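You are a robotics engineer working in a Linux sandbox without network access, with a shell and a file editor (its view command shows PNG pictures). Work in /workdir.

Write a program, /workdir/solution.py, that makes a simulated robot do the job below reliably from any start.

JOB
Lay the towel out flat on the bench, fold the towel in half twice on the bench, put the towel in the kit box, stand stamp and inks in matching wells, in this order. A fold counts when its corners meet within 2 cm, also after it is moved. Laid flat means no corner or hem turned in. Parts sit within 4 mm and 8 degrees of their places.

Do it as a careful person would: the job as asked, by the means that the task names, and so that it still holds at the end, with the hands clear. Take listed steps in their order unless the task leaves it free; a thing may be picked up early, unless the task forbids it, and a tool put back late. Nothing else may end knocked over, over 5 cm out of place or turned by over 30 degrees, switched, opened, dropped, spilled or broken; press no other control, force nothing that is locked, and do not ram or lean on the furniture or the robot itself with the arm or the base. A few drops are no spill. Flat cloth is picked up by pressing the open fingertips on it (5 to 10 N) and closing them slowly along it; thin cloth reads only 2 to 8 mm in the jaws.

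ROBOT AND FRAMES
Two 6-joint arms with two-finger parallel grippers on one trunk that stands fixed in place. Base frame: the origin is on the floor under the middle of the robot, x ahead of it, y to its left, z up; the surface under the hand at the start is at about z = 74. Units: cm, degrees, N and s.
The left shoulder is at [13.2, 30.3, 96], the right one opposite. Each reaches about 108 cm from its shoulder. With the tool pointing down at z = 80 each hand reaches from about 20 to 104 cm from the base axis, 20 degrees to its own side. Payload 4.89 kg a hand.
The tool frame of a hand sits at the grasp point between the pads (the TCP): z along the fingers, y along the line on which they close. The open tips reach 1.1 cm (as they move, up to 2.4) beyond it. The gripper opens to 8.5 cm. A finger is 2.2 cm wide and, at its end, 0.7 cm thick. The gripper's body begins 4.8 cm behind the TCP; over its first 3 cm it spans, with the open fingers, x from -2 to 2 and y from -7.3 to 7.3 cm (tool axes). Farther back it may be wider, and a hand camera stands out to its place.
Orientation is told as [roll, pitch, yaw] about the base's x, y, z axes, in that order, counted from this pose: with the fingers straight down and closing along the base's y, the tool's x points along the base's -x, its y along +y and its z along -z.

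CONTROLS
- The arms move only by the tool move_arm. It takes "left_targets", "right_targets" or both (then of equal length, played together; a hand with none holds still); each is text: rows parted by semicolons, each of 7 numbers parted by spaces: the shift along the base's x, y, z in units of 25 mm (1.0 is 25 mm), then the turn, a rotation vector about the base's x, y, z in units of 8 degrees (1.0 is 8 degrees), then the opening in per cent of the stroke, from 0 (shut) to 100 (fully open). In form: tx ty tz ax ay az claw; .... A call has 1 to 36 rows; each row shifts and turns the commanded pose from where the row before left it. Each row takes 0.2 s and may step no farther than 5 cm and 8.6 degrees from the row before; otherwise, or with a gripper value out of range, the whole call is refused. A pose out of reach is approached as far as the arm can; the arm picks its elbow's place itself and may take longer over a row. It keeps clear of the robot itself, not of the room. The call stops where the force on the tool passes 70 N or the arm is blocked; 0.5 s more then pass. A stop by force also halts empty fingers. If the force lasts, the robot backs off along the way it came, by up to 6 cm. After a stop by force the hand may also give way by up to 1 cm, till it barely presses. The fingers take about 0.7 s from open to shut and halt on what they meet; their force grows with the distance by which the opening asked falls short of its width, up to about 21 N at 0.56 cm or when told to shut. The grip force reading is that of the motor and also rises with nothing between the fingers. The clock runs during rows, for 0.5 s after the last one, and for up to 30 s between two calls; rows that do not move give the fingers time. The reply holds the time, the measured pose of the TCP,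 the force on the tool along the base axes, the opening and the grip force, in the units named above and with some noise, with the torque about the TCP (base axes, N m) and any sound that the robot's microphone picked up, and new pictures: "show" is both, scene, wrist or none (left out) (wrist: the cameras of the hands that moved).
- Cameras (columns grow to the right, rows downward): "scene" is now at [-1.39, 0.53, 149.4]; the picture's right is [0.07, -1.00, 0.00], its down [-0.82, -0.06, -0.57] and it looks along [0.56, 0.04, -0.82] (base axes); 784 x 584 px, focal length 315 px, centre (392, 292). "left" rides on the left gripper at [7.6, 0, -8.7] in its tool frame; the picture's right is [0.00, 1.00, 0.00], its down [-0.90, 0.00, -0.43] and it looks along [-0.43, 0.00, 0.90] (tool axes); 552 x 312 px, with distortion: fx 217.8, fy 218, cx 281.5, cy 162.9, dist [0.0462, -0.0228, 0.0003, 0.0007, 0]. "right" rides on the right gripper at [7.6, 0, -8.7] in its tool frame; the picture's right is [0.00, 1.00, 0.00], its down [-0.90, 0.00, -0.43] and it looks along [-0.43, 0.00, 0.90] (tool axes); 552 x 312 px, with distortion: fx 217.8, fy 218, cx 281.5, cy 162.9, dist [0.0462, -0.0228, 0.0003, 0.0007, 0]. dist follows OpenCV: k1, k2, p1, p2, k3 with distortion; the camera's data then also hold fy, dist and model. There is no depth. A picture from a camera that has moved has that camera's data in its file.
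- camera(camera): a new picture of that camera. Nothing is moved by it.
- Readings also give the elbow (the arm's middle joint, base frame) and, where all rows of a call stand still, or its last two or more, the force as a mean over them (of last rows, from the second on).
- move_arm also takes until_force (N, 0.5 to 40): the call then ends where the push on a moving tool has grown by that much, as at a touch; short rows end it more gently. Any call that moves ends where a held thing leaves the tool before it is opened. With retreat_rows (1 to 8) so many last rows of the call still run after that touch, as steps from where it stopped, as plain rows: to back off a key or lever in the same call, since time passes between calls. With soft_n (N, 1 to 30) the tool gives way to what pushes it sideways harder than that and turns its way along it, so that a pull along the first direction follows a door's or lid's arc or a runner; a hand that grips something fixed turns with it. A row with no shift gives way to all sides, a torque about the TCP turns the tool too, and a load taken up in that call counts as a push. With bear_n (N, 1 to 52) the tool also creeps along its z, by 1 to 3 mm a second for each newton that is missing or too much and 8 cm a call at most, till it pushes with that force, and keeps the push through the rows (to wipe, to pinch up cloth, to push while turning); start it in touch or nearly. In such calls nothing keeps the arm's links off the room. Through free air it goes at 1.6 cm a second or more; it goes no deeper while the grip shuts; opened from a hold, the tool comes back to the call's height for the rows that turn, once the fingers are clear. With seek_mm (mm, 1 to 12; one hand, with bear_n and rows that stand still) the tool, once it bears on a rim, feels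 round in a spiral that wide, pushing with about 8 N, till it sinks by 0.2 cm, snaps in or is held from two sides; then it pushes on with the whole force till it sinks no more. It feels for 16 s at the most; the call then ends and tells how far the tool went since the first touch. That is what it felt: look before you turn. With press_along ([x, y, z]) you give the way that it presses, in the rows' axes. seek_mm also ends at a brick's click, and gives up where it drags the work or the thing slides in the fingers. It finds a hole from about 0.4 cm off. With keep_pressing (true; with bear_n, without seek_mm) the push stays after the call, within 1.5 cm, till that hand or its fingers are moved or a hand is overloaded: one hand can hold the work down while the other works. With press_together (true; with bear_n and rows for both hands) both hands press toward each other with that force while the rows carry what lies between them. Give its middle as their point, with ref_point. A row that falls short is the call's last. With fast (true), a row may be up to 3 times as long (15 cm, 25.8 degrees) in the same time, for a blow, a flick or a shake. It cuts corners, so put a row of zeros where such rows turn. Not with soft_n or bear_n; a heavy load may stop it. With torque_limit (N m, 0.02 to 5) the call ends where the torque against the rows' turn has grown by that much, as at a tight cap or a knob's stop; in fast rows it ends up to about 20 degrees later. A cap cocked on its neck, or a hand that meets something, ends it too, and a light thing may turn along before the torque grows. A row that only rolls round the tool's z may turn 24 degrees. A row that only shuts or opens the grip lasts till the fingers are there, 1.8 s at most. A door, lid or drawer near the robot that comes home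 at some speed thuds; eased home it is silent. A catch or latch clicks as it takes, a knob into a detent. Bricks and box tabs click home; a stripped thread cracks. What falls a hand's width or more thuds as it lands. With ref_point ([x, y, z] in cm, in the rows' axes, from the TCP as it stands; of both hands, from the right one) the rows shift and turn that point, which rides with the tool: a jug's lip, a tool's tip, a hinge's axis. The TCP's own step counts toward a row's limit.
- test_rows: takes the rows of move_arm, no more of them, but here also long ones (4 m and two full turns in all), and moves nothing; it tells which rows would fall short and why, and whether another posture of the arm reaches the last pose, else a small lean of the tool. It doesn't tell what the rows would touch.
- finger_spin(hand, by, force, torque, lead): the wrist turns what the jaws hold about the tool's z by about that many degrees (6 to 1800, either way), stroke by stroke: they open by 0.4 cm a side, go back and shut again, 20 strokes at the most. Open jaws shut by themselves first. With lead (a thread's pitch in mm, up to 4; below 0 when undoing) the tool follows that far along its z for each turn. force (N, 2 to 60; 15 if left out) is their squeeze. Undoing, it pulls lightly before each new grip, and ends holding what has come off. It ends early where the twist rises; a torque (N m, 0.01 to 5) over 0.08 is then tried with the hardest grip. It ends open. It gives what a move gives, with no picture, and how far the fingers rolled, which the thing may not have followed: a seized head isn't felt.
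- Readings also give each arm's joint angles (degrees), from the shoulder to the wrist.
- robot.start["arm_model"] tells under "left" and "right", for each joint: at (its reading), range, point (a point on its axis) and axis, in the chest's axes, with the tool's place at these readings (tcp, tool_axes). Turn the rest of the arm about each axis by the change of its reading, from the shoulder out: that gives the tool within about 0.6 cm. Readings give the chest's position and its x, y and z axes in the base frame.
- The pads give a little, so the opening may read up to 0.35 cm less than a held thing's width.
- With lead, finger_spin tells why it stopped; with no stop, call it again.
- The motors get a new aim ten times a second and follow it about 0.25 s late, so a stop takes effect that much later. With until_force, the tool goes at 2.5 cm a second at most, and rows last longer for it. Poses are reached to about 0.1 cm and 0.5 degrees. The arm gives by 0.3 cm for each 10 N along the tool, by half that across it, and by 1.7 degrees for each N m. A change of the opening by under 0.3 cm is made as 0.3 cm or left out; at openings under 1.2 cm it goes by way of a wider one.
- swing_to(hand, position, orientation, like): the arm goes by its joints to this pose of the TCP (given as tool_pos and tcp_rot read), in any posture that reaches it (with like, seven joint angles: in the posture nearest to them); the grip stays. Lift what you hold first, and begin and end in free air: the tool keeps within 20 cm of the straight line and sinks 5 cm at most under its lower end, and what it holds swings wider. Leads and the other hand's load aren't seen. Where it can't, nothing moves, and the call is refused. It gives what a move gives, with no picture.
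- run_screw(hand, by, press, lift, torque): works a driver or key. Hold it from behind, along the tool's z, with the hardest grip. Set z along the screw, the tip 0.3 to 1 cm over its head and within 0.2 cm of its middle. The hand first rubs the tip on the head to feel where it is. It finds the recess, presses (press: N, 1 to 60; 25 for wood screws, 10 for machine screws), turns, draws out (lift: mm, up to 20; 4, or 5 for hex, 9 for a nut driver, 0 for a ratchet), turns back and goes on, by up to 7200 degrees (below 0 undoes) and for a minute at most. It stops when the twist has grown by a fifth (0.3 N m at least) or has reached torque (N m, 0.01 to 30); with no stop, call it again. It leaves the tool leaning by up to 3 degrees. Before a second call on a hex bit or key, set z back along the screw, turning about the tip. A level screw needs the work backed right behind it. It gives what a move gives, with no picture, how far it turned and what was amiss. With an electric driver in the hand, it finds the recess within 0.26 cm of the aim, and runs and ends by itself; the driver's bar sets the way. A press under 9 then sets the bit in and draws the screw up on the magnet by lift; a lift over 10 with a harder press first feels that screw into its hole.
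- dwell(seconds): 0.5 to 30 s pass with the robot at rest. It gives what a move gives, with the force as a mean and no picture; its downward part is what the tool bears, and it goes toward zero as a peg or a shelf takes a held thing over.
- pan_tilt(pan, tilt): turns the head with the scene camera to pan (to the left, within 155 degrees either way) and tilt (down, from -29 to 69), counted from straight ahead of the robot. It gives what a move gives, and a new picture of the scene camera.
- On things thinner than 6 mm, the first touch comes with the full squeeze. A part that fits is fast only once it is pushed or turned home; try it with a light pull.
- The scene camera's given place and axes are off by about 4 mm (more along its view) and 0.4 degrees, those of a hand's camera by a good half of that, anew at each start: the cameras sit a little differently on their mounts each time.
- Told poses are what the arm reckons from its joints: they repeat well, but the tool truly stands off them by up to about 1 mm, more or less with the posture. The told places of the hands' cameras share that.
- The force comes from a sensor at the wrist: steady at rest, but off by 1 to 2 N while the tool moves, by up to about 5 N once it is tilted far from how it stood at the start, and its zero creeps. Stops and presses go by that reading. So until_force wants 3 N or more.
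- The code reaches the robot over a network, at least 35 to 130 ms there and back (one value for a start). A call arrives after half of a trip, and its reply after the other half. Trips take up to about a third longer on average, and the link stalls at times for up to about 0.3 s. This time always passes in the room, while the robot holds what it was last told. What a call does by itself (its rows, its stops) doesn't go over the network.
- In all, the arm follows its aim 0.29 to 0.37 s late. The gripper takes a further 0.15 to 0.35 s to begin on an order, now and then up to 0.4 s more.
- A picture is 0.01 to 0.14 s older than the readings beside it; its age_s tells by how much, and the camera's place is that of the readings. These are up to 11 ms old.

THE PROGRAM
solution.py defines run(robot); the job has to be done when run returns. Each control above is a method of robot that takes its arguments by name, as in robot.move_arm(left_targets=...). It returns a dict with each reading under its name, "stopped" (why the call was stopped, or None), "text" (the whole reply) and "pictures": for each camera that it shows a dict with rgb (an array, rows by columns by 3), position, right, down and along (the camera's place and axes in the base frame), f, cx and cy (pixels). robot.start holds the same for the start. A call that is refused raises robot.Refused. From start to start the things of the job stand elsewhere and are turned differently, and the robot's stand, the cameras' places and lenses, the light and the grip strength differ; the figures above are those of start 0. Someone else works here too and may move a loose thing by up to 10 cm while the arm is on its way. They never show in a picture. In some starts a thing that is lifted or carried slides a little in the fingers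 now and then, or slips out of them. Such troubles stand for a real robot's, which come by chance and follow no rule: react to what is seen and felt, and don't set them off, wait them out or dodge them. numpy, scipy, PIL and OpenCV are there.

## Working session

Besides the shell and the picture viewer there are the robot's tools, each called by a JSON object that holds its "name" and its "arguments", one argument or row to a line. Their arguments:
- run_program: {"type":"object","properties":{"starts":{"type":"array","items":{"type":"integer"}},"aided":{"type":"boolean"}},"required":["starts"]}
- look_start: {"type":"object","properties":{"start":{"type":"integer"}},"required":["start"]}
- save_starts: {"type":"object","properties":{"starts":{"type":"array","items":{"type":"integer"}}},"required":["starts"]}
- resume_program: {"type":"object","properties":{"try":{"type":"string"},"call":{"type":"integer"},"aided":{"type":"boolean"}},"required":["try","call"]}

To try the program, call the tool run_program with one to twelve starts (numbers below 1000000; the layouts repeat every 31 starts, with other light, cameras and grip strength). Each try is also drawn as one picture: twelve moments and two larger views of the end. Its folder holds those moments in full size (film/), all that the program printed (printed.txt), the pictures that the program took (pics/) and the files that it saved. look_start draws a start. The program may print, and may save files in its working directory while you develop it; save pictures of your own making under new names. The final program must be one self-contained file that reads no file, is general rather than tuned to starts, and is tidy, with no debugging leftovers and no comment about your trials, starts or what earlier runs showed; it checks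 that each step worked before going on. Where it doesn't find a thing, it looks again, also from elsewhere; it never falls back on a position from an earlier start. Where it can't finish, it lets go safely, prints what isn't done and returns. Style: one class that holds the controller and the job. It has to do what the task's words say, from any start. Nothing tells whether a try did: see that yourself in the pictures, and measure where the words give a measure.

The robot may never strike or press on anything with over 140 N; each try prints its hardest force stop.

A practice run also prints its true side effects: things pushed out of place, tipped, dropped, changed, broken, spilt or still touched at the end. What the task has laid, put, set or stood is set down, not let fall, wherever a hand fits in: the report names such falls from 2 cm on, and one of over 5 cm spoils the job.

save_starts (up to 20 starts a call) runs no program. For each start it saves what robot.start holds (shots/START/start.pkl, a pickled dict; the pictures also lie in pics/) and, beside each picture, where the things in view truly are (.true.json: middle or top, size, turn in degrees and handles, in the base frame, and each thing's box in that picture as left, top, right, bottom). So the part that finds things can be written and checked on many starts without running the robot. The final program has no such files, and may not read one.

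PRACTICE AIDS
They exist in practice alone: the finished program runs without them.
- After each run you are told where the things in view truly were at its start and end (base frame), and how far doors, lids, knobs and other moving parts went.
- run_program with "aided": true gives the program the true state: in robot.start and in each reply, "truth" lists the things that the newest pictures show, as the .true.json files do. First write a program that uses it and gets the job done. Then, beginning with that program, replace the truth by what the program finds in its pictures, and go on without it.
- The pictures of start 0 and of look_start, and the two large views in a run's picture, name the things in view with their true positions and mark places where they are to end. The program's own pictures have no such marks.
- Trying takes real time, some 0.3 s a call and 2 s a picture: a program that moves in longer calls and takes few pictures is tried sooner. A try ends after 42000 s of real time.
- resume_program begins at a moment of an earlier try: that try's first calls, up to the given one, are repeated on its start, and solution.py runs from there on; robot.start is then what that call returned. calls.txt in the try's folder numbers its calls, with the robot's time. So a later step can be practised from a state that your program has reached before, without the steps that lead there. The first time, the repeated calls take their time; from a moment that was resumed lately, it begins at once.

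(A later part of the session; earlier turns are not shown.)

View /workdir/tmp/a.png

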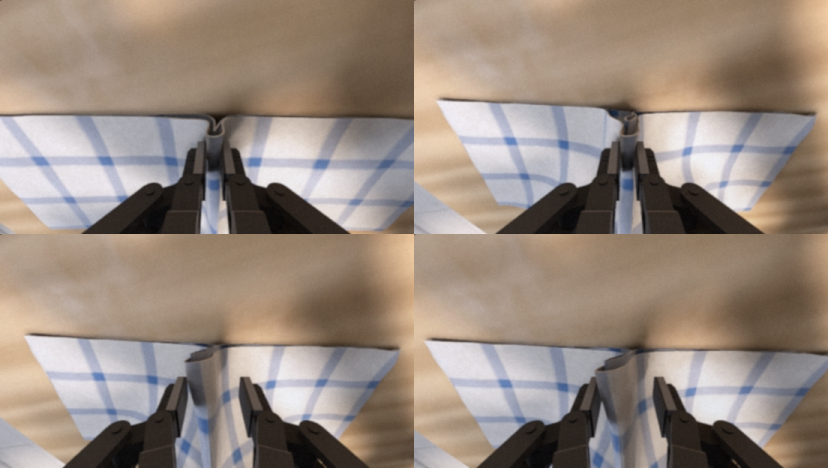

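```bash
cd /workdir && cat tmp/fake.py | cut -c1-260
```

```text
# smoke test of the motion code with a kinematic stand-in for the robot
import sys; sys.path.insert(0,'dev')
from off import *
def shp(j,c,u,L,W):
    v=j.leftward(u); K=[c+a*L/2*u+b*W/2*v for a,b in((1,1),(-1,1),(-1,-1),(1,-1))]
    o=j.evened(np.vstack([np.linspace(K[i],K[(i+1)%4],200)[:-1] for i in range(4)])); g=j.grid_around(c,40,1,74)
    return SimpleNamespace(outline=o,centre=c,area=L*W,cut=np.zeros(len(o),bool),pictures=[],grid=g,weave=np.ones((80,80),complex))
def fake(s):
    j=job(s); j.T=0; j.slack=2; j.low=99; j.W=0.19; j.least={2:.2,4:.25}; j.bites2=(3.4,); j.bites4=(4.,)
    def call(control,**k):
        n=0; R={h:np.array([r.split() for r in k[h+'_targets'].split(';')],float) for h in HANDS if h+'_targets' in k}
        for h,r in R.items():
            assert len(r)<=36 and np.linalg.norm(r[:,:3],axis=1).max()<=(6 if 'fast' in k else 2) and np.linalg.norm(r[:,3:6],axis=1).max()<=8.6/8*(3 if 'fast' in k else 1),(len(r),r); n=len(r)
        for i in range(n):
            for h,r in R.items():
                j.state[h+'_tool_pos']=j.state[h+'_tool_pos']+2.5*r[i,:3]*(0.7 if 'until_force' in k else 1)
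                j.state[h+'_tcp_rot']=(Rotation.from_rotvec(8*r[i,3:6],degrees=True)*Rotation.from_euler('xyz',j.state[h+'_tcp_rot'],degrees=True)).as_euler('xyz',degrees=True)
                j.state[h+'_grip_width']=max(r[i,6]*.085,.45)
            rb=j.room_between({h:j.pose(h) for h in HANDS})
            if rb<min(j.low-3,0.5): import traceback; print([f.name for f in traceback.extract_stack()][-7:-2],round(rb,1),j.pose("left"),j.pose("right"))
            j.low=min(j.low,rb)
        j.T+=n*.2+.5; j.state['stopped']=None; return {'stopped':None}
    j.call=call; j.picture=lambda c:None; j.find_box=lambda:None
    j.silhouette=lambda *a:j.shape
    j.towel_near=j.site.centre; j.park(*HANDS)
    return j
if __name__=='__main__':
  import time
  I=lambda v:str(np.round(v).astype(int).tolist()).replace(' ','')
  for s in map(int,sys.argv[1:]):
    j=fake(s); j.shape=shp(j,j.on_site(0,0),j.site.left,47.3,34.4); o=[]
    j.W=.6; j.holding=lambda:[h for h in HANDS if j.opening[h]==0]; pl=j.plan_lift
    def plan(c):
        t=time.time(); p=pl(c)
        for q in [p]+[p.sequel]*(c.layers==2):
            H=q.holds; o.append('| >%s c%.1f s%d%d %ds '%(I([*q.berth.end,q.berth.heading]),q.cost,q.sense,q.crease.sense,time.time()-t)+I([H[0][h].lean for h in HANDS])+I([H[-1][h].tilt for h in HANDS]))
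        return p
    j.plan_lift=plan; t=time.time(); insp=j.inspect
    def inspect(a,b,t):
        j.shape=shp(j,j.towel_near,j.toward(j.hd+90*(a>30)),a,b); return j.shape
    fly=j.fly
    def fl(p,l): j.hd=p.berth.heading; fly(p,l)
    j.inspect=inspect; j.fly=fl
    try:
        c=j.fold_lengthwise(j.shape); st=dict(j.state)
        for c.sense in (1,-1):
            j.state=dict(st); o.append('\n     '); j.box_towel(j.fold_across(c))
    except RuntimeError as e: o.append(str(e)[4:40]*('hangs' not in str(e)))
    print(s,I(j.site.centre),round(j.T),round(time.time()-t),round(j.low,1),*o,flush=True)
```

```bash
cd /workdir && python3 - <<'E'
import sys,re; sys.path.insert(0,'dev')
from ed import *
F='60_fold.py'
s=open('src/00_head.py').read(); s=re.sub(r'# Way still to go.*\nLANDING.*\nBAY_LANDING.*\n','''# How a lifted crease comes down, by the towel's layers.  Each stage gives the way still to go and
# the height, both as a share of the hanging length and some cm, and then the tilt of the hands.
LANDINGS = {1: ((1, 15, 1, 2, 0), (1, -3, 1, -6, 10), (0, 0, 0, 1.1, 25)),
            2: ((1, 15, 1, 2, 0), (1, -3, 1, -6, 20), (0, 4, 0, 4.5, 50), (0, 0, 0, 2.5, 50)),
            4: ((1, 7, 1, 1.5, 0), (1, 0, 1, -0.5, 0), (0.2, 0.5, 0.36, 0, 0), (0, 0, 0, 1.5, 0))}
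''',s); open('src/00_head.py','w').write(s)
sub(F,"BAY_LANDING[skip:]","LANDINGS[4][skip:]")
sub(F,"run, berths = crease.drop + LANDING[0][1] - 3, []","profile = LANDINGS[crease.layers]\n        run, berths = crease.drop + profile[0][1] - 3, []")
sub(F,"profile=LANDING,","profile=profile,")
sub(F,"((tilt - line[4]) / 45) ** 2","((tilt - line[4]) / (45 - abs(line[4]) / 2)) ** 2")
sub(F,"(high, low, _)","(high, low, *_)")
sub(F,"self.draw_down({hand: path[-1:]","self.draw_down({hand: path[2:]")
sub('tmp/fake.py',"for q in [p]+[p.sequel]*(c.layers==2):","for q in [p]:")
sub('tmp/fake.py',"j.shape=shp(j,j.towel_near,j.toward(j.hd+90*(a>30)),a,b)","j.shape=shp(j,j.towel_near+np.random.randn(2)*.6,j.toward(j.hd+90*(a>30)+np.random.randn()*(1 if a>30 else 4)),a,b)")
E
tmp/fk.sh "25 16 11 5" "22 18 13 17"
```

```text
bash: tmp/fk.sh: Permission denied
```

```bash
cd /workdir && bash tmp/fk.sh "25 16 11 5" "22 18 13 17"
```

```text
25 [65,10] 186 74 2.9 | >[50,10,-180] c2.1 s-10 38s [0,0][-10,-20] 
      | >[56,-8,-120] c3.4 s11 13s [7,-14][50,30] | >[48,-31,180] c1.1 s11 1s [7,-7][0,0] 
      | >[54,18,-210] c3.4 s-1-1 18s [-14,14][-50,-50] | >[48,-31,180] c0.8 s11 1s [0,-7][0,0]
16 [87,7] 185 41 -0.2 | >[72,4,-180] c7.1 s-10 24s [0,0][-20,-20] 
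      | >[46,-12,-180] c7.9 s11 5s [21,0][20,50] | >[38,29,-180] c2.3 s11 1s [0,-7][-10,0] 
      | >[46,-12,-180] c9.1 s-1-1 6s [-7,21][-40,-10] | >[38,29,-180] c2.3 s11 1s [0,-7][-10,0]
11 [77,5] 181 53 -0.4 | >[64,-3,-165] c1.7 s-10 27s [0,0][-20,-20] 
      | >[74,10,-45] c3.2 s11 9s [-14,7][30,50] | >[50,-1,0] c0.5 s11 3s [-7,0][0,0] 
      | >[50,30,-210] c2.6 s-1-1 10s [-14,7][-30,-40] | >[28,-1,-180] c0.3 s11 1s [0,-7][0,0]
5 [79,15] 193 54 1.9 | >[62,15,-180] c4.4 s-10 27s [0,0][-20,-20] 
      | >[66,21,-227] c6.2 s11 10s [14,-7][50,50] | >[63,-26,-180] c1.9 s11 0s [7,-7][0,0] 
      | >[66,21,-227] c6.3 s-1-1 12s [-21,7][-50,-50] | >[63,-26,-180] c1.9 s11 1s [0,-7][0,0] 
22 [90,-1] 34 10 26.4 | >[75,2,-180] c10.5 s-10 9s [0,0][-20,-20] 
      two hands can't carry the towel from
18 [87,4] 195 34 -0.6 | >[74,-2,-180] c7.8 s-10 13s [0,0][-20,-20] 
      | >[80,-10,-90] c17.9 s11 8s [0,28][0,40] | >[38,24,-180] c4.7 s11 0s [7,-14][-10,0] 
      | >[75,16,-255] c13.7 s-1-1 8s [0,28][-40,-20] | >[38,24,-180] c1.6 s11 1s [7,-14][-10,0] 
Traceback (most recent call last):
  File "/workdir/tmp/fake.py", line 31, in <module>
    j=fake(s); j.shape=shp(j,j.on_site(0,0),j.site.left,47.3,34.4); o=[]
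  File "/workdir/tmp/fake.py", line 9, in fake
    j=job(s); j.T=0; j.slack=2; j.low=99; j.W=0.19; j.least={2:.2,4:.25}; j.bites2=(3.4,); j.bites4=(4.,)
  File "/workdir/dev/off.py", line 8, in job
    j=KitJob(SimpleNamespace(start=st)); b=np.array(LAY[s])+[.3,0]
                                                    ~~~^^^
KeyError: 13
```

```bash
cd /workdir && python3 dev/save.py 080_start25:110 080_start13:276 080_start11:119 080_start5:112 && dev/v.sh "OPS='quick(j,j.changed(strip(),sense=-1))'; RUCK='both(); to(3,2); to(10,5,1.3); to(10,4.2,1.4,3.); shut()'"
```

```text
15:27:08
```

{"name": "resume_program", "arguments": {
  "try": "080_start25",
  "call": 110,
  "aided": true
}}

```text
start 25: the program ran to its end; ended at 336 s after 24 calls; force stops 0; side effects: none; picture: runs/094_start25/film.png
truly, at the start (base frame, cm): towel middle [76.7, 16.5, 76.3], its own corners [[73.8, 28.4, 74.1], [82.9, 17.0, 74.1], [65.1, 9.1, 74.1], [75.8, 28.2, 74.4]], 16% lying open; bench top [82.3, -39.5, 74.0], turned -90.0 degrees; kit box top [58.8, -31.2, 74.5], turned -90.0 degrees; dot stamp middle [60.2, -56.6, 77.6], turned 173.0 degrees; red ink pot middle [66.8, -57.3, 76.9], turned -97.0 degrees; yellow ink pot middle [53.7, -55.8, 76.9], turned -97.0 degrees; green ink pot middle [48.0, -56.3, 76.9], turned -50.0 degrees; blue ink pot middle [73.3, -58.1, 76.9], turned -97.0 degrees; kit box middle [58.8, -34.5, 75.8], turned -90.0 degrees; ink tray middle [60.2, -56.6, 74.5], turned -97.0 degrees
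truly, at the end (base frame, cm): towel middle [58.9, 13.2, 74.5], its own corners [[67.8, 1.9, 74.2], [67.2, 2.0, 74.1], [69.8, 5.5, 74.1], [68.2, 3.1, 74.8]], 27% lying open; bench top [82.3, -39.5, 74.0], turned -90.0 degrees; kit box top [58.8, -31.2, 74.5], turned -90.0 degrees; dot stamp middle [60.2, -56.6, 77.6], turned 173.0 degrees; red ink pot middle [66.8, -57.3, 76.9], turned -97.0 degrees; yellow ink pot middle [53.7, -55.8, 76.9], turned -97.0 degrees; green ink pot middle [48.0, -56.3, 76.9], turned -50.0 degrees; blue ink pot middle [73.3, -58.1, 76.9], turned -97.0 degrees
PLAN [69.9, 10.7, 255.6]>[57,22,91] c3.5 sense -1/-1 span 13.0 drop 21.8 [90,-14,-14,-50] [90,14,14,-40]
K f2.start 6 r -0.2 -0.3  0.1  0.4 t  0.4  0.2 -0.3 -0.3 at 23.7 17.3 z  0.4  0.0  0.0  0.0 | 47.5/47.5 | top 0.9 w 8.5 1.75
both 12 x 21.1 21.4 22.1 22.4 y 18.1 17.7 17.0 17.2 top 1.9 0.63 0.91
to 13 x 20.9 21.3 21.8 22.1 y 18.1 17.7 17.1 17.3 top 4.2 0.35 0.53
to 14 x 17.7 18.2 19.5 19.8 y 16.7 16.3 14.6 14.9 top 11.5 0.35 0.53
to 16 x 17.1 17.7 19.3 19.6 y 16.5 16.2 14.5 14.7 top 11.6 0.35 3.01
shut 17 x 17.2 17.7 19.2 19.5 y 16.5 16.2 14.5 14.7 top 11.6 0.35 0.38
K f2.pin 17 r -0.3 -0.2  0.1  0.4 t  1.5  1.0 -1.3 -1.3 at 18.4 15.5 z  0.3  0.0  0.0  0.0 | 37.2/37.2 | top 11.6 w 0.38 0.35
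K f2.hang 19 r  0.3  0.3  0.2 -0.7 t  1.7 -0.9 -0.1 -0.6 at 19.9 17.4 | 3.1/3.1 | top 26.9 w 0.38 0.35
K f2.see 24 r -1.0  0.3  0.7 -0.0 t  2.7 -1.5 -1.1 -0.1 at 19.5 19.6 z  0.0  0.0  0.1  0.7 | 4.4/4.4 | top 2.9 w 1.78 1.85
```

```bash
cd /workdir && ls runs/094_start25/film; python3 -c "
import cv2,glob
print(cv2.imread(sorted(glob.glob('runs/094_start25/film/*'))[-1]).shape)"; cat >> dev/r.py <<'E'
def quick(j,c):
    p=j.plan_lift(c); j.pick_up(p,j.pinch_ruck); P=lambda:[j.picture(h) for h in HANDS]; P()
    j.fly(p,lambda paths:(P(),j.swing_down(paths))); K_(j,'laid'); P(); j.release_ridge(); K_(j,'see')
E
dev/v.sh "OPS='quick(j,j.changed(strip(),sense=-1))'; RUCK='both(); to(3,3)'"
```

```text
00_267s.png
01_267s.png
02_267s.png
03_267s.png
04_283s.png
05_283s.png
06_305s.png
07_305s.png
08_322s.png
09_322s.png
10_336s.png
11_336s.png
(400, 640, 3)
15:32:47
```

{"name": "resume_program", "arguments": {
  "try": "080_start25",
  "call": 110,
  "aided": true
}}

```text
start 25: the program ran to its end; ended at 329 s after 26 calls; force stops 0; side effects: none; picture: runs/095_start25/film.png
truly, at the start (base frame, cm): towel middle [76.7, 16.5, 76.3], its own corners [[73.8, 28.4, 74.1], [82.9, 17.0, 74.1], [65.1, 9.1, 74.1], [75.8, 28.2, 74.4]], 16% lying open; bench top [82.3, -39.5, 74.0], turned -90.0 degrees; kit box top [58.8, -31.2, 74.5], turned -90.0 degrees; dot stamp middle [60.2, -56.6, 77.6], turned 173.0 degrees; red ink pot middle [66.8, -57.3, 76.9], turned -97.0 degrees; yellow ink pot middle [53.7, -55.8, 76.9], turned -97.0 degrees; green ink pot middle [48.0, -56.3, 76.9], turned -50.0 degrees; blue ink pot middle [73.3, -58.1, 76.9], turned -97.0 degrees; kit box middle [58.8, -34.5, 75.8], turned -90.0 degrees; ink tray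 middle [60.2, -56.6, 74.5], turned -97.0 degrees
truly, at the end (base frame, cm): towel middle [55.2, 11.1, 74.5], its own corners [[52.8, -4.4, 74.1], [51.1, 2.2, 74.1], [68.3, 3.2, 74.1], [65.9, 0.7, 74.1]], 33% lying open; bench top [82.3, -39.5, 74.0], turned -90.0 degrees; kit box top [58.8, -31.2, 74.5], turned -90.0 degrees; dot stamp middle [60.2, -56.6, 77.6], turned 173.0 degrees; red ink pot middle [66.8, -57.3, 76.9], turned -97.0 degrees; yellow ink pot middle [53.7, -55.8, 76.9], turned -97.0 degrees; green ink pot middle [48.0, -56.3, 76.9], turned -50.0 degrees; blue ink pot middle [73.3, -58.1, 76.9], turned -97.0 degrees
PLAN [69.9, 10.7, 255.7]>[57,22,91] c3.5 sense -1/-1 span 13.0 drop 21.8 [90,-14,-14,-50] [90,14,14,-40]
K f2.start 6 r -0.2 -0.3  0.1  0.4 t  0.4  0.2 -0.3 -0.3 at 23.7 17.3 z  0.4  0.0  0.0  0.0 | 47.5/47.5 | top 0.9 w 8.5 1.75
both 12 x 21.2 21.4 22.1 22.5 y 18.1 17.8 16.9 17.1 top 1.8 0.66 1.05
to 13 x 21.0 21.2 21.9 22.2 y 18.2 17.9 16.8 17.1 top 4.4 0.38 1.05
K f2.pin 13 r -0.0 -0.1 -0.1  0.2 t  0.9  0.5 -0.8 -0.7 at 21.6 17.5 z  0.3  0.0  0.0  0.0 | 43.4/43.4 | top 4.4 w 1.05 0.38
K f2.hang 17 r  0.7  0.2 -1.8  0.9 t  3.7 -1.4 -4.2  1.8 at 22.7 14.7 | 16.0/16.2 | top 25.5 w 1.05 0.38
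K f2.laid 22 r -0.2 -2.4  2.0  0.5 t  4.4 -0.1 -5.3  1.0 at 22.1 16.2 z  0.0  0.0  0.0  0.0 | 17.3/17.3 | top 3.9 w 0.73 0.35
K f2.see 26 r -0.1 -2.4  2.0  0.5 t  4.4 -0.1 -5.3  1.0 at 22.1 16.2 z  0.0  0.0  0.0  0.0 | 17.3/17.3 | top 3.4 w 1.85 1.75
```

```bash
cd /workdir && dev/lp.sh 6
```

```text
(no output)
```

View /workdir/tmp/a.png

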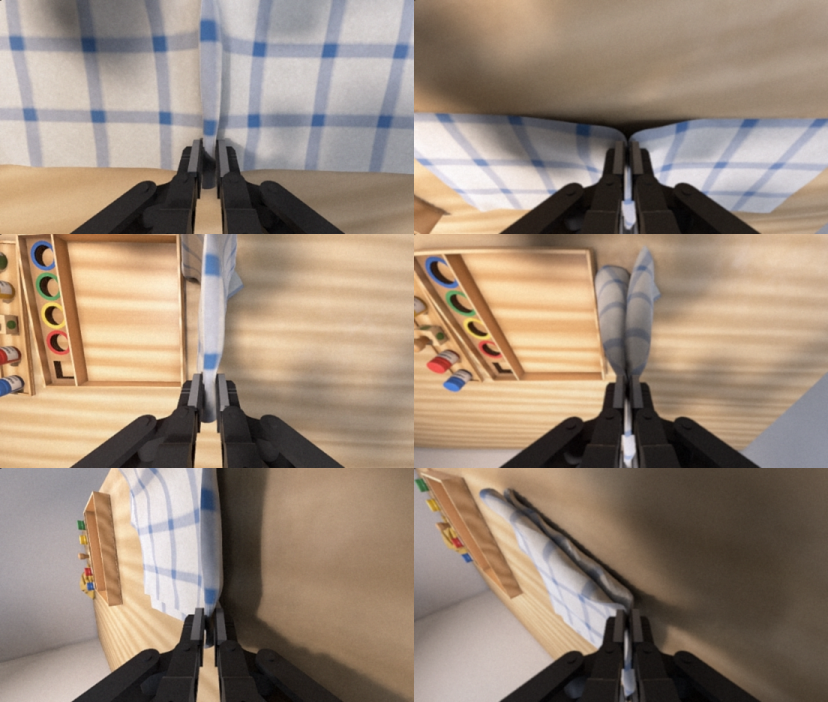

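```bash
cd /workdir && cat >> dev/r.py <<'E'
def dab(j,c,n=4,inset=1.3):
    way=j.toward(c.heading); hem=j.leftward(way); m=c.middle-(c.span/2+GRIP_INSET-inset)*hem; yaw=j.wrap(c.heading+90,180); u=way*np.sign(way[1])
    xs=np.r_[np.arange(n)*8.8/n,]-19.6+1.4; xs=np.r_[xs,xs[1:]+8.8-2.2]
    spots={h:[j.at(m+(x+23.2*(h=='left'))*u,74,yaw) for x in xs] for h in HANDS}
    j.travel({h:j.raised(p[0],2) for h,p in spots.items()},opening=8.2); j.settle({h:j.raised(p[0],-1) for h,p in spots.items()}); z={h:j.pose(h)[2] for h in HANDS}; print(z)
    for i in range(len(xs)):
        j.play({h:[j.shifted(j.pose(h),z=z[h]+2),j.shifted(p[i],z=z[h]+2),j.shifted(p[i],z=z[h]+.3),j.shifted(p[i],z=z[h]-.3),j.shifted(p[i],z=z[h]-.3)] for h,p in spots.items()},[1,1,1,1,2]); print([j.state[h+'_force'][2] for h in HANDS],end='')
    j.lift(HANDS,5); j.picture('left'); j.picture('right'); print(j.truth['towel']['top_z'],j.truth['towel']['own_corners']); return c
E
dev/v.sh "OFF=.38; OPS='quick(j,dab(j,j.changed(strip(),sense=-1)))'; RUCK='both(); to(6,6); to(3.2,3.2); to(3.2,1.8,0,2.8); shut()'"
```

```text
15:37:51
```

{"name": "resume_program", "arguments": {
  "try": "080_start25",
  "call": 110,
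  "aided": true
}}

```text
start 25: the program ran to its end; ended at 359 s after 43 calls; force stops 0; side effects: none; picture: runs/096_start25/film.png
truly, at the start (base frame, cm): towel middle [76.7, 16.5, 76.3], its own corners [[73.8, 28.4, 74.1], [82.9, 17.0, 74.1], [65.1, 9.1, 74.1], [75.8, 28.2, 74.4]], 16% lying open; bench top [82.3, -39.5, 74.0], turned -90.0 degrees; kit box top [58.8, -31.2, 74.5], turned -90.0 degrees; dot stamp middle [60.2, -56.6, 77.6], turned 173.0 degrees; red ink pot middle [66.8, -57.3, 76.9], turned -97.0 degrees; yellow ink pot middle [53.7, -55.8, 76.9], turned -97.0 degrees; green ink pot middle [48.0, -56.3, 76.9], turned -50.0 degrees; blue ink pot middle [73.3, -58.1, 76.9], turned -97.0 degrees; kit box middle [58.8, -34.5, 75.8], turned -90.0 degrees; ink tray middle [60.2, -56.6, 74.5], turned -97.0 degrees
truly, at the end (base frame, cm): towel middle [58.7, 12.6, 74.3], its own corners [[67.4, 1.6, 74.2], [67.0, 1.5, 74.1], [67.7, 2.5, 74.1], [67.9, 2.0, 74.3]], 26% lying open; bench top [82.3, -39.5, 74.0], turned -90.0 degrees; kit box top [58.8, -31.2, 74.5], turned -90.0 degrees; dot stamp middle [60.2, -56.6, 77.6], turned 173.0 degrees; red ink pot middle [66.8, -57.3, 76.9], turned -97.0 degrees; yellow ink pot middle [53.7, -55.8, 76.9], turned -97.0 degrees; green ink pot middle [48.0, -56.3, 76.9], turned -50.0 degrees; blue ink pot middle [73.3, -58.1, 76.9], turned -97.0 degrees
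{'left': np.float64(73.01001827700713), 'right': np.float64(73.03000365540812)}
[4.3, 17.0][-0.3, 0.3][5.4, 6.0][10.5, 11.3][-1.1, 0.1][6.1, 6.6][12.6, 10.3]74.9 [[72.1, -14.5, 74.1], [84.1, 31.1, 74.1], [84.3, 31.0, 74.5], [72.3, -14.9, 74.1]]
PLAN [69.9, 10.7, 255.6]>[57,22,91] c3.5 sense -1/-1 span 13.0 drop 21.8 [90,-14,-14,-50] [90,14,14,-40]
K f2.start 19 r -0.2 -0.3 -0.0  0.4 t  0.4  0.2 -0.3 -0.3 at 23.6 17.3 z  0.4  0.0  0.0  0.0 | 47.5/47.5 | top 0.9 w 8.12 8.01
both 25 x 21.9 22.0 21.9 22.1 y 17.8 17.5 16.8 17.0 top 2.0 0.38 0.73
to 26 x 19.7 19.9 20.5 20.7 y 18.5 18.3 17.0 17.2 top 7.0 0.38 0.45
to 27 x 19.7 19.9 20.5 20.7 y 18.5 18.3 17.0 17.2 top 4.6 0.38 0.45
to 29 x 19.7 19.9 20.5 20.7 y 18.5 18.3 17.0 17.2 top 4.5 0.38 2.76
shut 30 x 19.7 19.9 20.5 20.7 y 18.5 18.3 17.0 17.2 top 4.5 0.38 0.49
K f2.pin 30 r -0.3 -0.2  0.1  0.4 t  1.2  0.8 -1.0 -1.0 at 20.2 17.7 z  0.4  0.0  0.0  0.0 | 40.6/40.6 | top 4.5 w 0.49 0.38
K f2.hang 34 r  0.3 -0.0 -0.1 -0.2 t  0.5 -0.6 -0.1  0.2 at 21.0 18.5 | 3.4/3.4 | top 26.3 w 0.49 0.38
K f2.laid 39 r -0.4  0.0  0.2  0.2 t  0.5 -0.6 -0.3  0.4 at 20.7 18.9 z  0.0  0.0  0.1  0.2 | 1.2/1.2 | top 4.1 w 0.45 0.38
K f2.see 43 r -0.4  0.0  0.2  0.2 t  0.5 -0.6 -0.3  0.4 at 20.7 18.9 z  0.0  0.0  0.1  0.2 | 1.2/1.2 | top 1.9 w 1.85 1.78
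```

```bash
cd /workdir && dev/lp.sh 8 0.65
```

```text
(no output)
```

View /workdir/tmp/a.png

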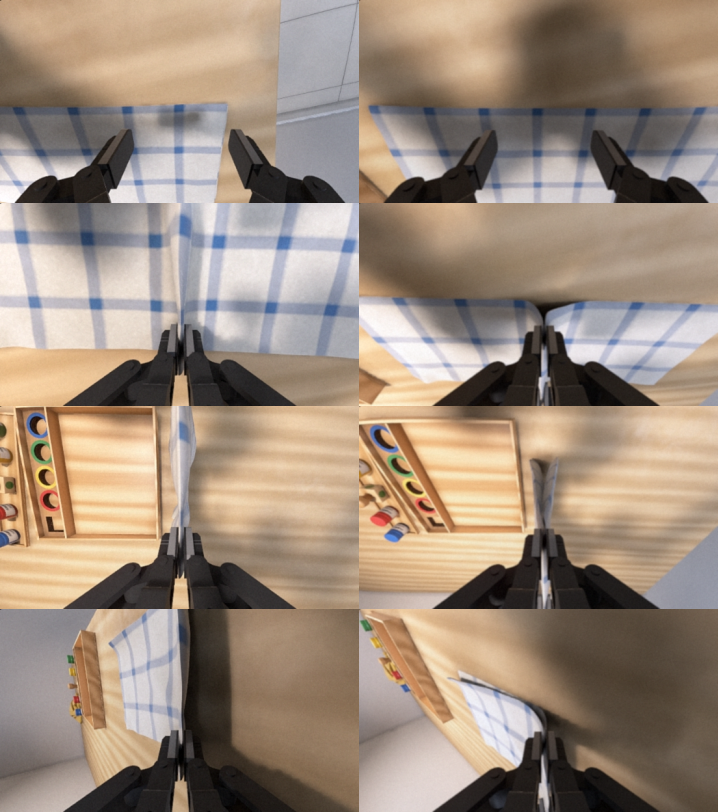

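```bash
cd /workdir && sed -i "s/; print(z)//; s/; print(\[j.state\[h+'_force'\]\[2\] for h in HANDS\],end='')//; s/j.picture('left'); j.picture('right'); print(j.truth\['towel'\]\['top_z'\],j.truth\['towel'\]\['own_corners'\]); //; s/P=lambda:\[j.picture(h) for h in HANDS\]/P=lambda:0/; s/K_(j,'laid'); //" dev/r.py && dev/v.sh "OFF=0; OPS='quick(j,dab(j,j.changed(strip(),sense=-(j.key[-3:]==\"110\"))))'; RUCK='both(); to(6,6); to(3.2,3.2); to(3.2,1.8,0,2.8); shut()'"
```

```text
15:44:22
```

{"name": "resume_program", "arguments": {
  "try": "080_start25",
  "call": 110,
  "aided": true
}}

```text
start 25: the program ran to its end; ended at 357 s after 35 calls; force stops 0; side effects: none; picture: runs/097_start25/film.png
truly, at the start (base frame, cm): towel middle [76.7, 16.5, 76.3], its own corners [[73.8, 28.4, 74.1], [82.9, 17.0, 74.1], [65.1, 9.1, 74.1], [75.8, 28.2, 74.4]], 16% lying open; bench top [82.3, -39.5, 74.0], turned -90.0 degrees; kit box top [58.8, -31.2, 74.5], turned -90.0 degrees; dot stamp middle [60.2, -56.6, 77.6], turned 173.0 degrees; red ink pot middle [66.8, -57.3, 76.9], turned -97.0 degrees; yellow ink pot middle [53.7, -55.8, 76.9], turned -97.0 degrees; green ink pot middle [48.0, -56.3, 76.9], turned -50.0 degrees; blue ink pot middle [73.3, -58.1, 76.9], turned -97.0 degrees; kit box middle [58.8, -34.5, 75.8], turned -90.0 degrees; ink tray middle [60.2, -56.6, 74.5], turned -97.0 degrees
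truly, at the end (base frame, cm): towel middle [59.1, 13.1, 74.6], its own corners [[67.7, 1.9, 74.1], [67.1, 1.7, 74.1], [68.4, 4.2, 74.1], [68.1, 2.3, 74.3]], 26% lying open; bench top [82.3, -39.5, 74.0], turned -90.0 degrees; kit box top [58.8, -31.2, 74.5], turned -90.0 degrees; dot stamp middle [60.2, -56.6, 77.6], turned 173.0 degrees; red ink pot middle [66.8, -57.3, 76.9], turned -97.0 degrees; yellow ink pot middle [53.7, -55.8, 76.9], turned -97.0 degrees; green ink pot middle [48.0, -56.3, 76.9], turned -50.0 degrees; blue ink pot middle [73.3, -58.1, 76.9], turned -97.0 degrees
PLAN [69.9, 10.7, 255.6]>[57,22,91] c3.5 sense -1/-1 span 13.0 drop 21.8 [90,-14,-14,-50] [90,14,14,-40]
K f2.start 17 r -0.1 -0.2  0.0  0.4 t  0.4  0.2 -0.3 -0.3 at 23.6 17.3 z  0.3  0.0  0.0  0.0 | 47.4/47.4 | top 0.9 w 8.22 8.19
both 23 x 21.1 21.4 22.1 22.3 y 18.1 17.7 17.1 17.3 top 2.2 0.38 0.94
to 24 x 19.4 19.8 20.4 20.7 y 18.7 18.3 17.1 17.3 top 7.3 0.38 0.66
to 25 x 19.4 19.8 20.4 20.7 y 18.7 18.3 17.1 17.3 top 5.0 0.38 0.66
to 27 x 19.4 19.8 20.4 20.7 y 18.7 18.3 17.1 17.3 top 5.1 0.38 2.76
shut 28 x 19.1 19.5 20.0 20.3 y 18.9 18.5 17.3 17.7 top 5.1 0.38 0.38
K f2.pin 28 r -0.0  0.1 -0.2  0.2 t  1.0  0.5 -0.8 -0.7 at 19.7 18.1 z  0.3  0.0  0.0  0.0 | 39.8/39.8 | top 5.1 w 0.38 0.38
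K f2.hang 30 r -0.8  0.6  0.1  0.1 t  0.4 -0.4 -0.2  0.3 at 20.4 19.0 | 3.3/3.4 | top 26.8 w 0.38 0.38
K f2.see 35 r -1.0  0.2  0.4  0.3 t  1.5 -1.1 -0.5  0.1 at 20.1 19.2 z  0.0  0.0  0.0  0.2 | 2.8/2.8 | top 2.9 w 1.78 1.78
```

{"name": "resume_program", "arguments": {
  "try": "080_start11",
  "call": 119,
  "aided": true
}}

```text
start 11: the program ran to its end; ended at 386 s after 33 calls; force stops 0; side effects: none; picture: runs/098_start11/film.png
truly, at the start (base frame, cm): towel middle [51.0, 49.5, 76.4], its own corners [[47.1, 62.4, 74.2], [57.1, 50.6, 74.1], [39.1, 42.3, 74.1], [48.7, 59.0, 77.1]], 17% lying open; bench top [62.3, -9.5, 74.0], turned -90.0 degrees; kit box top [38.8, -1.2, 74.5], turned -90.0 degrees; dot stamp middle [43.6, -28.6, 77.6], turned 178.0 degrees; red ink pot middle [50.6, -30.0, 76.9], turned -94.0 degrees; yellow ink pot middle [37.0, -28.3, 76.9], turned -92.0 degrees; green ink pot middle [30.4, -28.1, 76.9], turned -92.0 degrees; blue ink pot middle [56.8, -29.2, 76.9], turned -92.0 degrees; ink tray middle [43.6, -28.6, 74.5], turned -92.0 degrees; kit box middle [38.8, -4.5, 75.8], turned -90.0 degrees
truly, at the end (base frame, cm): towel middle [57.0, 23.7, 74.4], its own corners [[61.1, 10.4, 74.1], [61.7, 10.5, 74.1], [60.9, 10.1, 74.3], [59.4, 11.0, 74.3]], 26% lying open; bench top [62.3, -9.5, 74.0], turned -90.0 degrees; kit box top [38.8, -1.2, 74.5], turned -90.0 degrees; red ink pot middle [50.6, -30.0, 76.9], turned -94.0 degrees; green ink pot middle [30.4, -28.1, 76.9], turned -92.0 degrees; blue ink pot middle [56.8, -29.2, 76.9], turned -92.0 degrees; kit box middle [38.8, -4.5, 75.8], turned -90.0 degrees
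PLAN [72.0, 5.7, 267.0]>[50,30,147] c3.8 sense 1/0 span 12.8 drop 21.8 [90,14,14,30] [-90,-7,-7,40]
K f2.start 15 r -0.2  0.1 -0.2  0.3 t  0.3 -0.3  0.2 -0.2 at 23.7 16.5 z  0.0  0.0  0.0  0.1 | 47.9/47.9 | top 1.0 w 8.17 8.21
both 21 x 19.9 21.5 21.7 22.1 y 17.4 16.9 16.6 16.6 top 2.3 0.49 0.46
to 22 x 18.5 20.2 20.3 20.7 y 17.4 17.0 16.7 16.8 top 7.0 0.46 0.46
to 23 x 18.5 20.2 20.3 20.7 y 17.4 17.0 16.7 16.8 top 4.8 0.46 0.46
to 25 x 18.5 20.2 20.3 20.7 y 17.4 17.0 16.7 16.8 top 4.6 0.46 2.85
shut 26 x 18.5 20.2 20.3 20.7 y 17.4 17.0 16.7 16.8 top 4.6 0.46 0.46
K f2.pin 26 r -0.9  0.2  0.1  0.5 t  1.2 -0.1 -0.4 -0.6 at 19.9 17.0 z  0.0  0.2  0.0  0.1 | 40.9/40.9 | top 4.6 w 0.46 0.46
K f2.hang 28 r -0.4  0.4 -0.1  0.1 t  0.6 -0.3 -0.6  0.3 at 21.0 18.1 | 1.8/1.9 | top 26.3 w 0.46 0.46
K f2.see 33 r -1.0  0.2  0.3  0.4 t  1.1 -0.3 -0.9  0.0 at 20.1 18.8 z  0.2  0.0  0.0  0.2 | 2.4/2.4 | top 2.0 w 1.82 1.79
```

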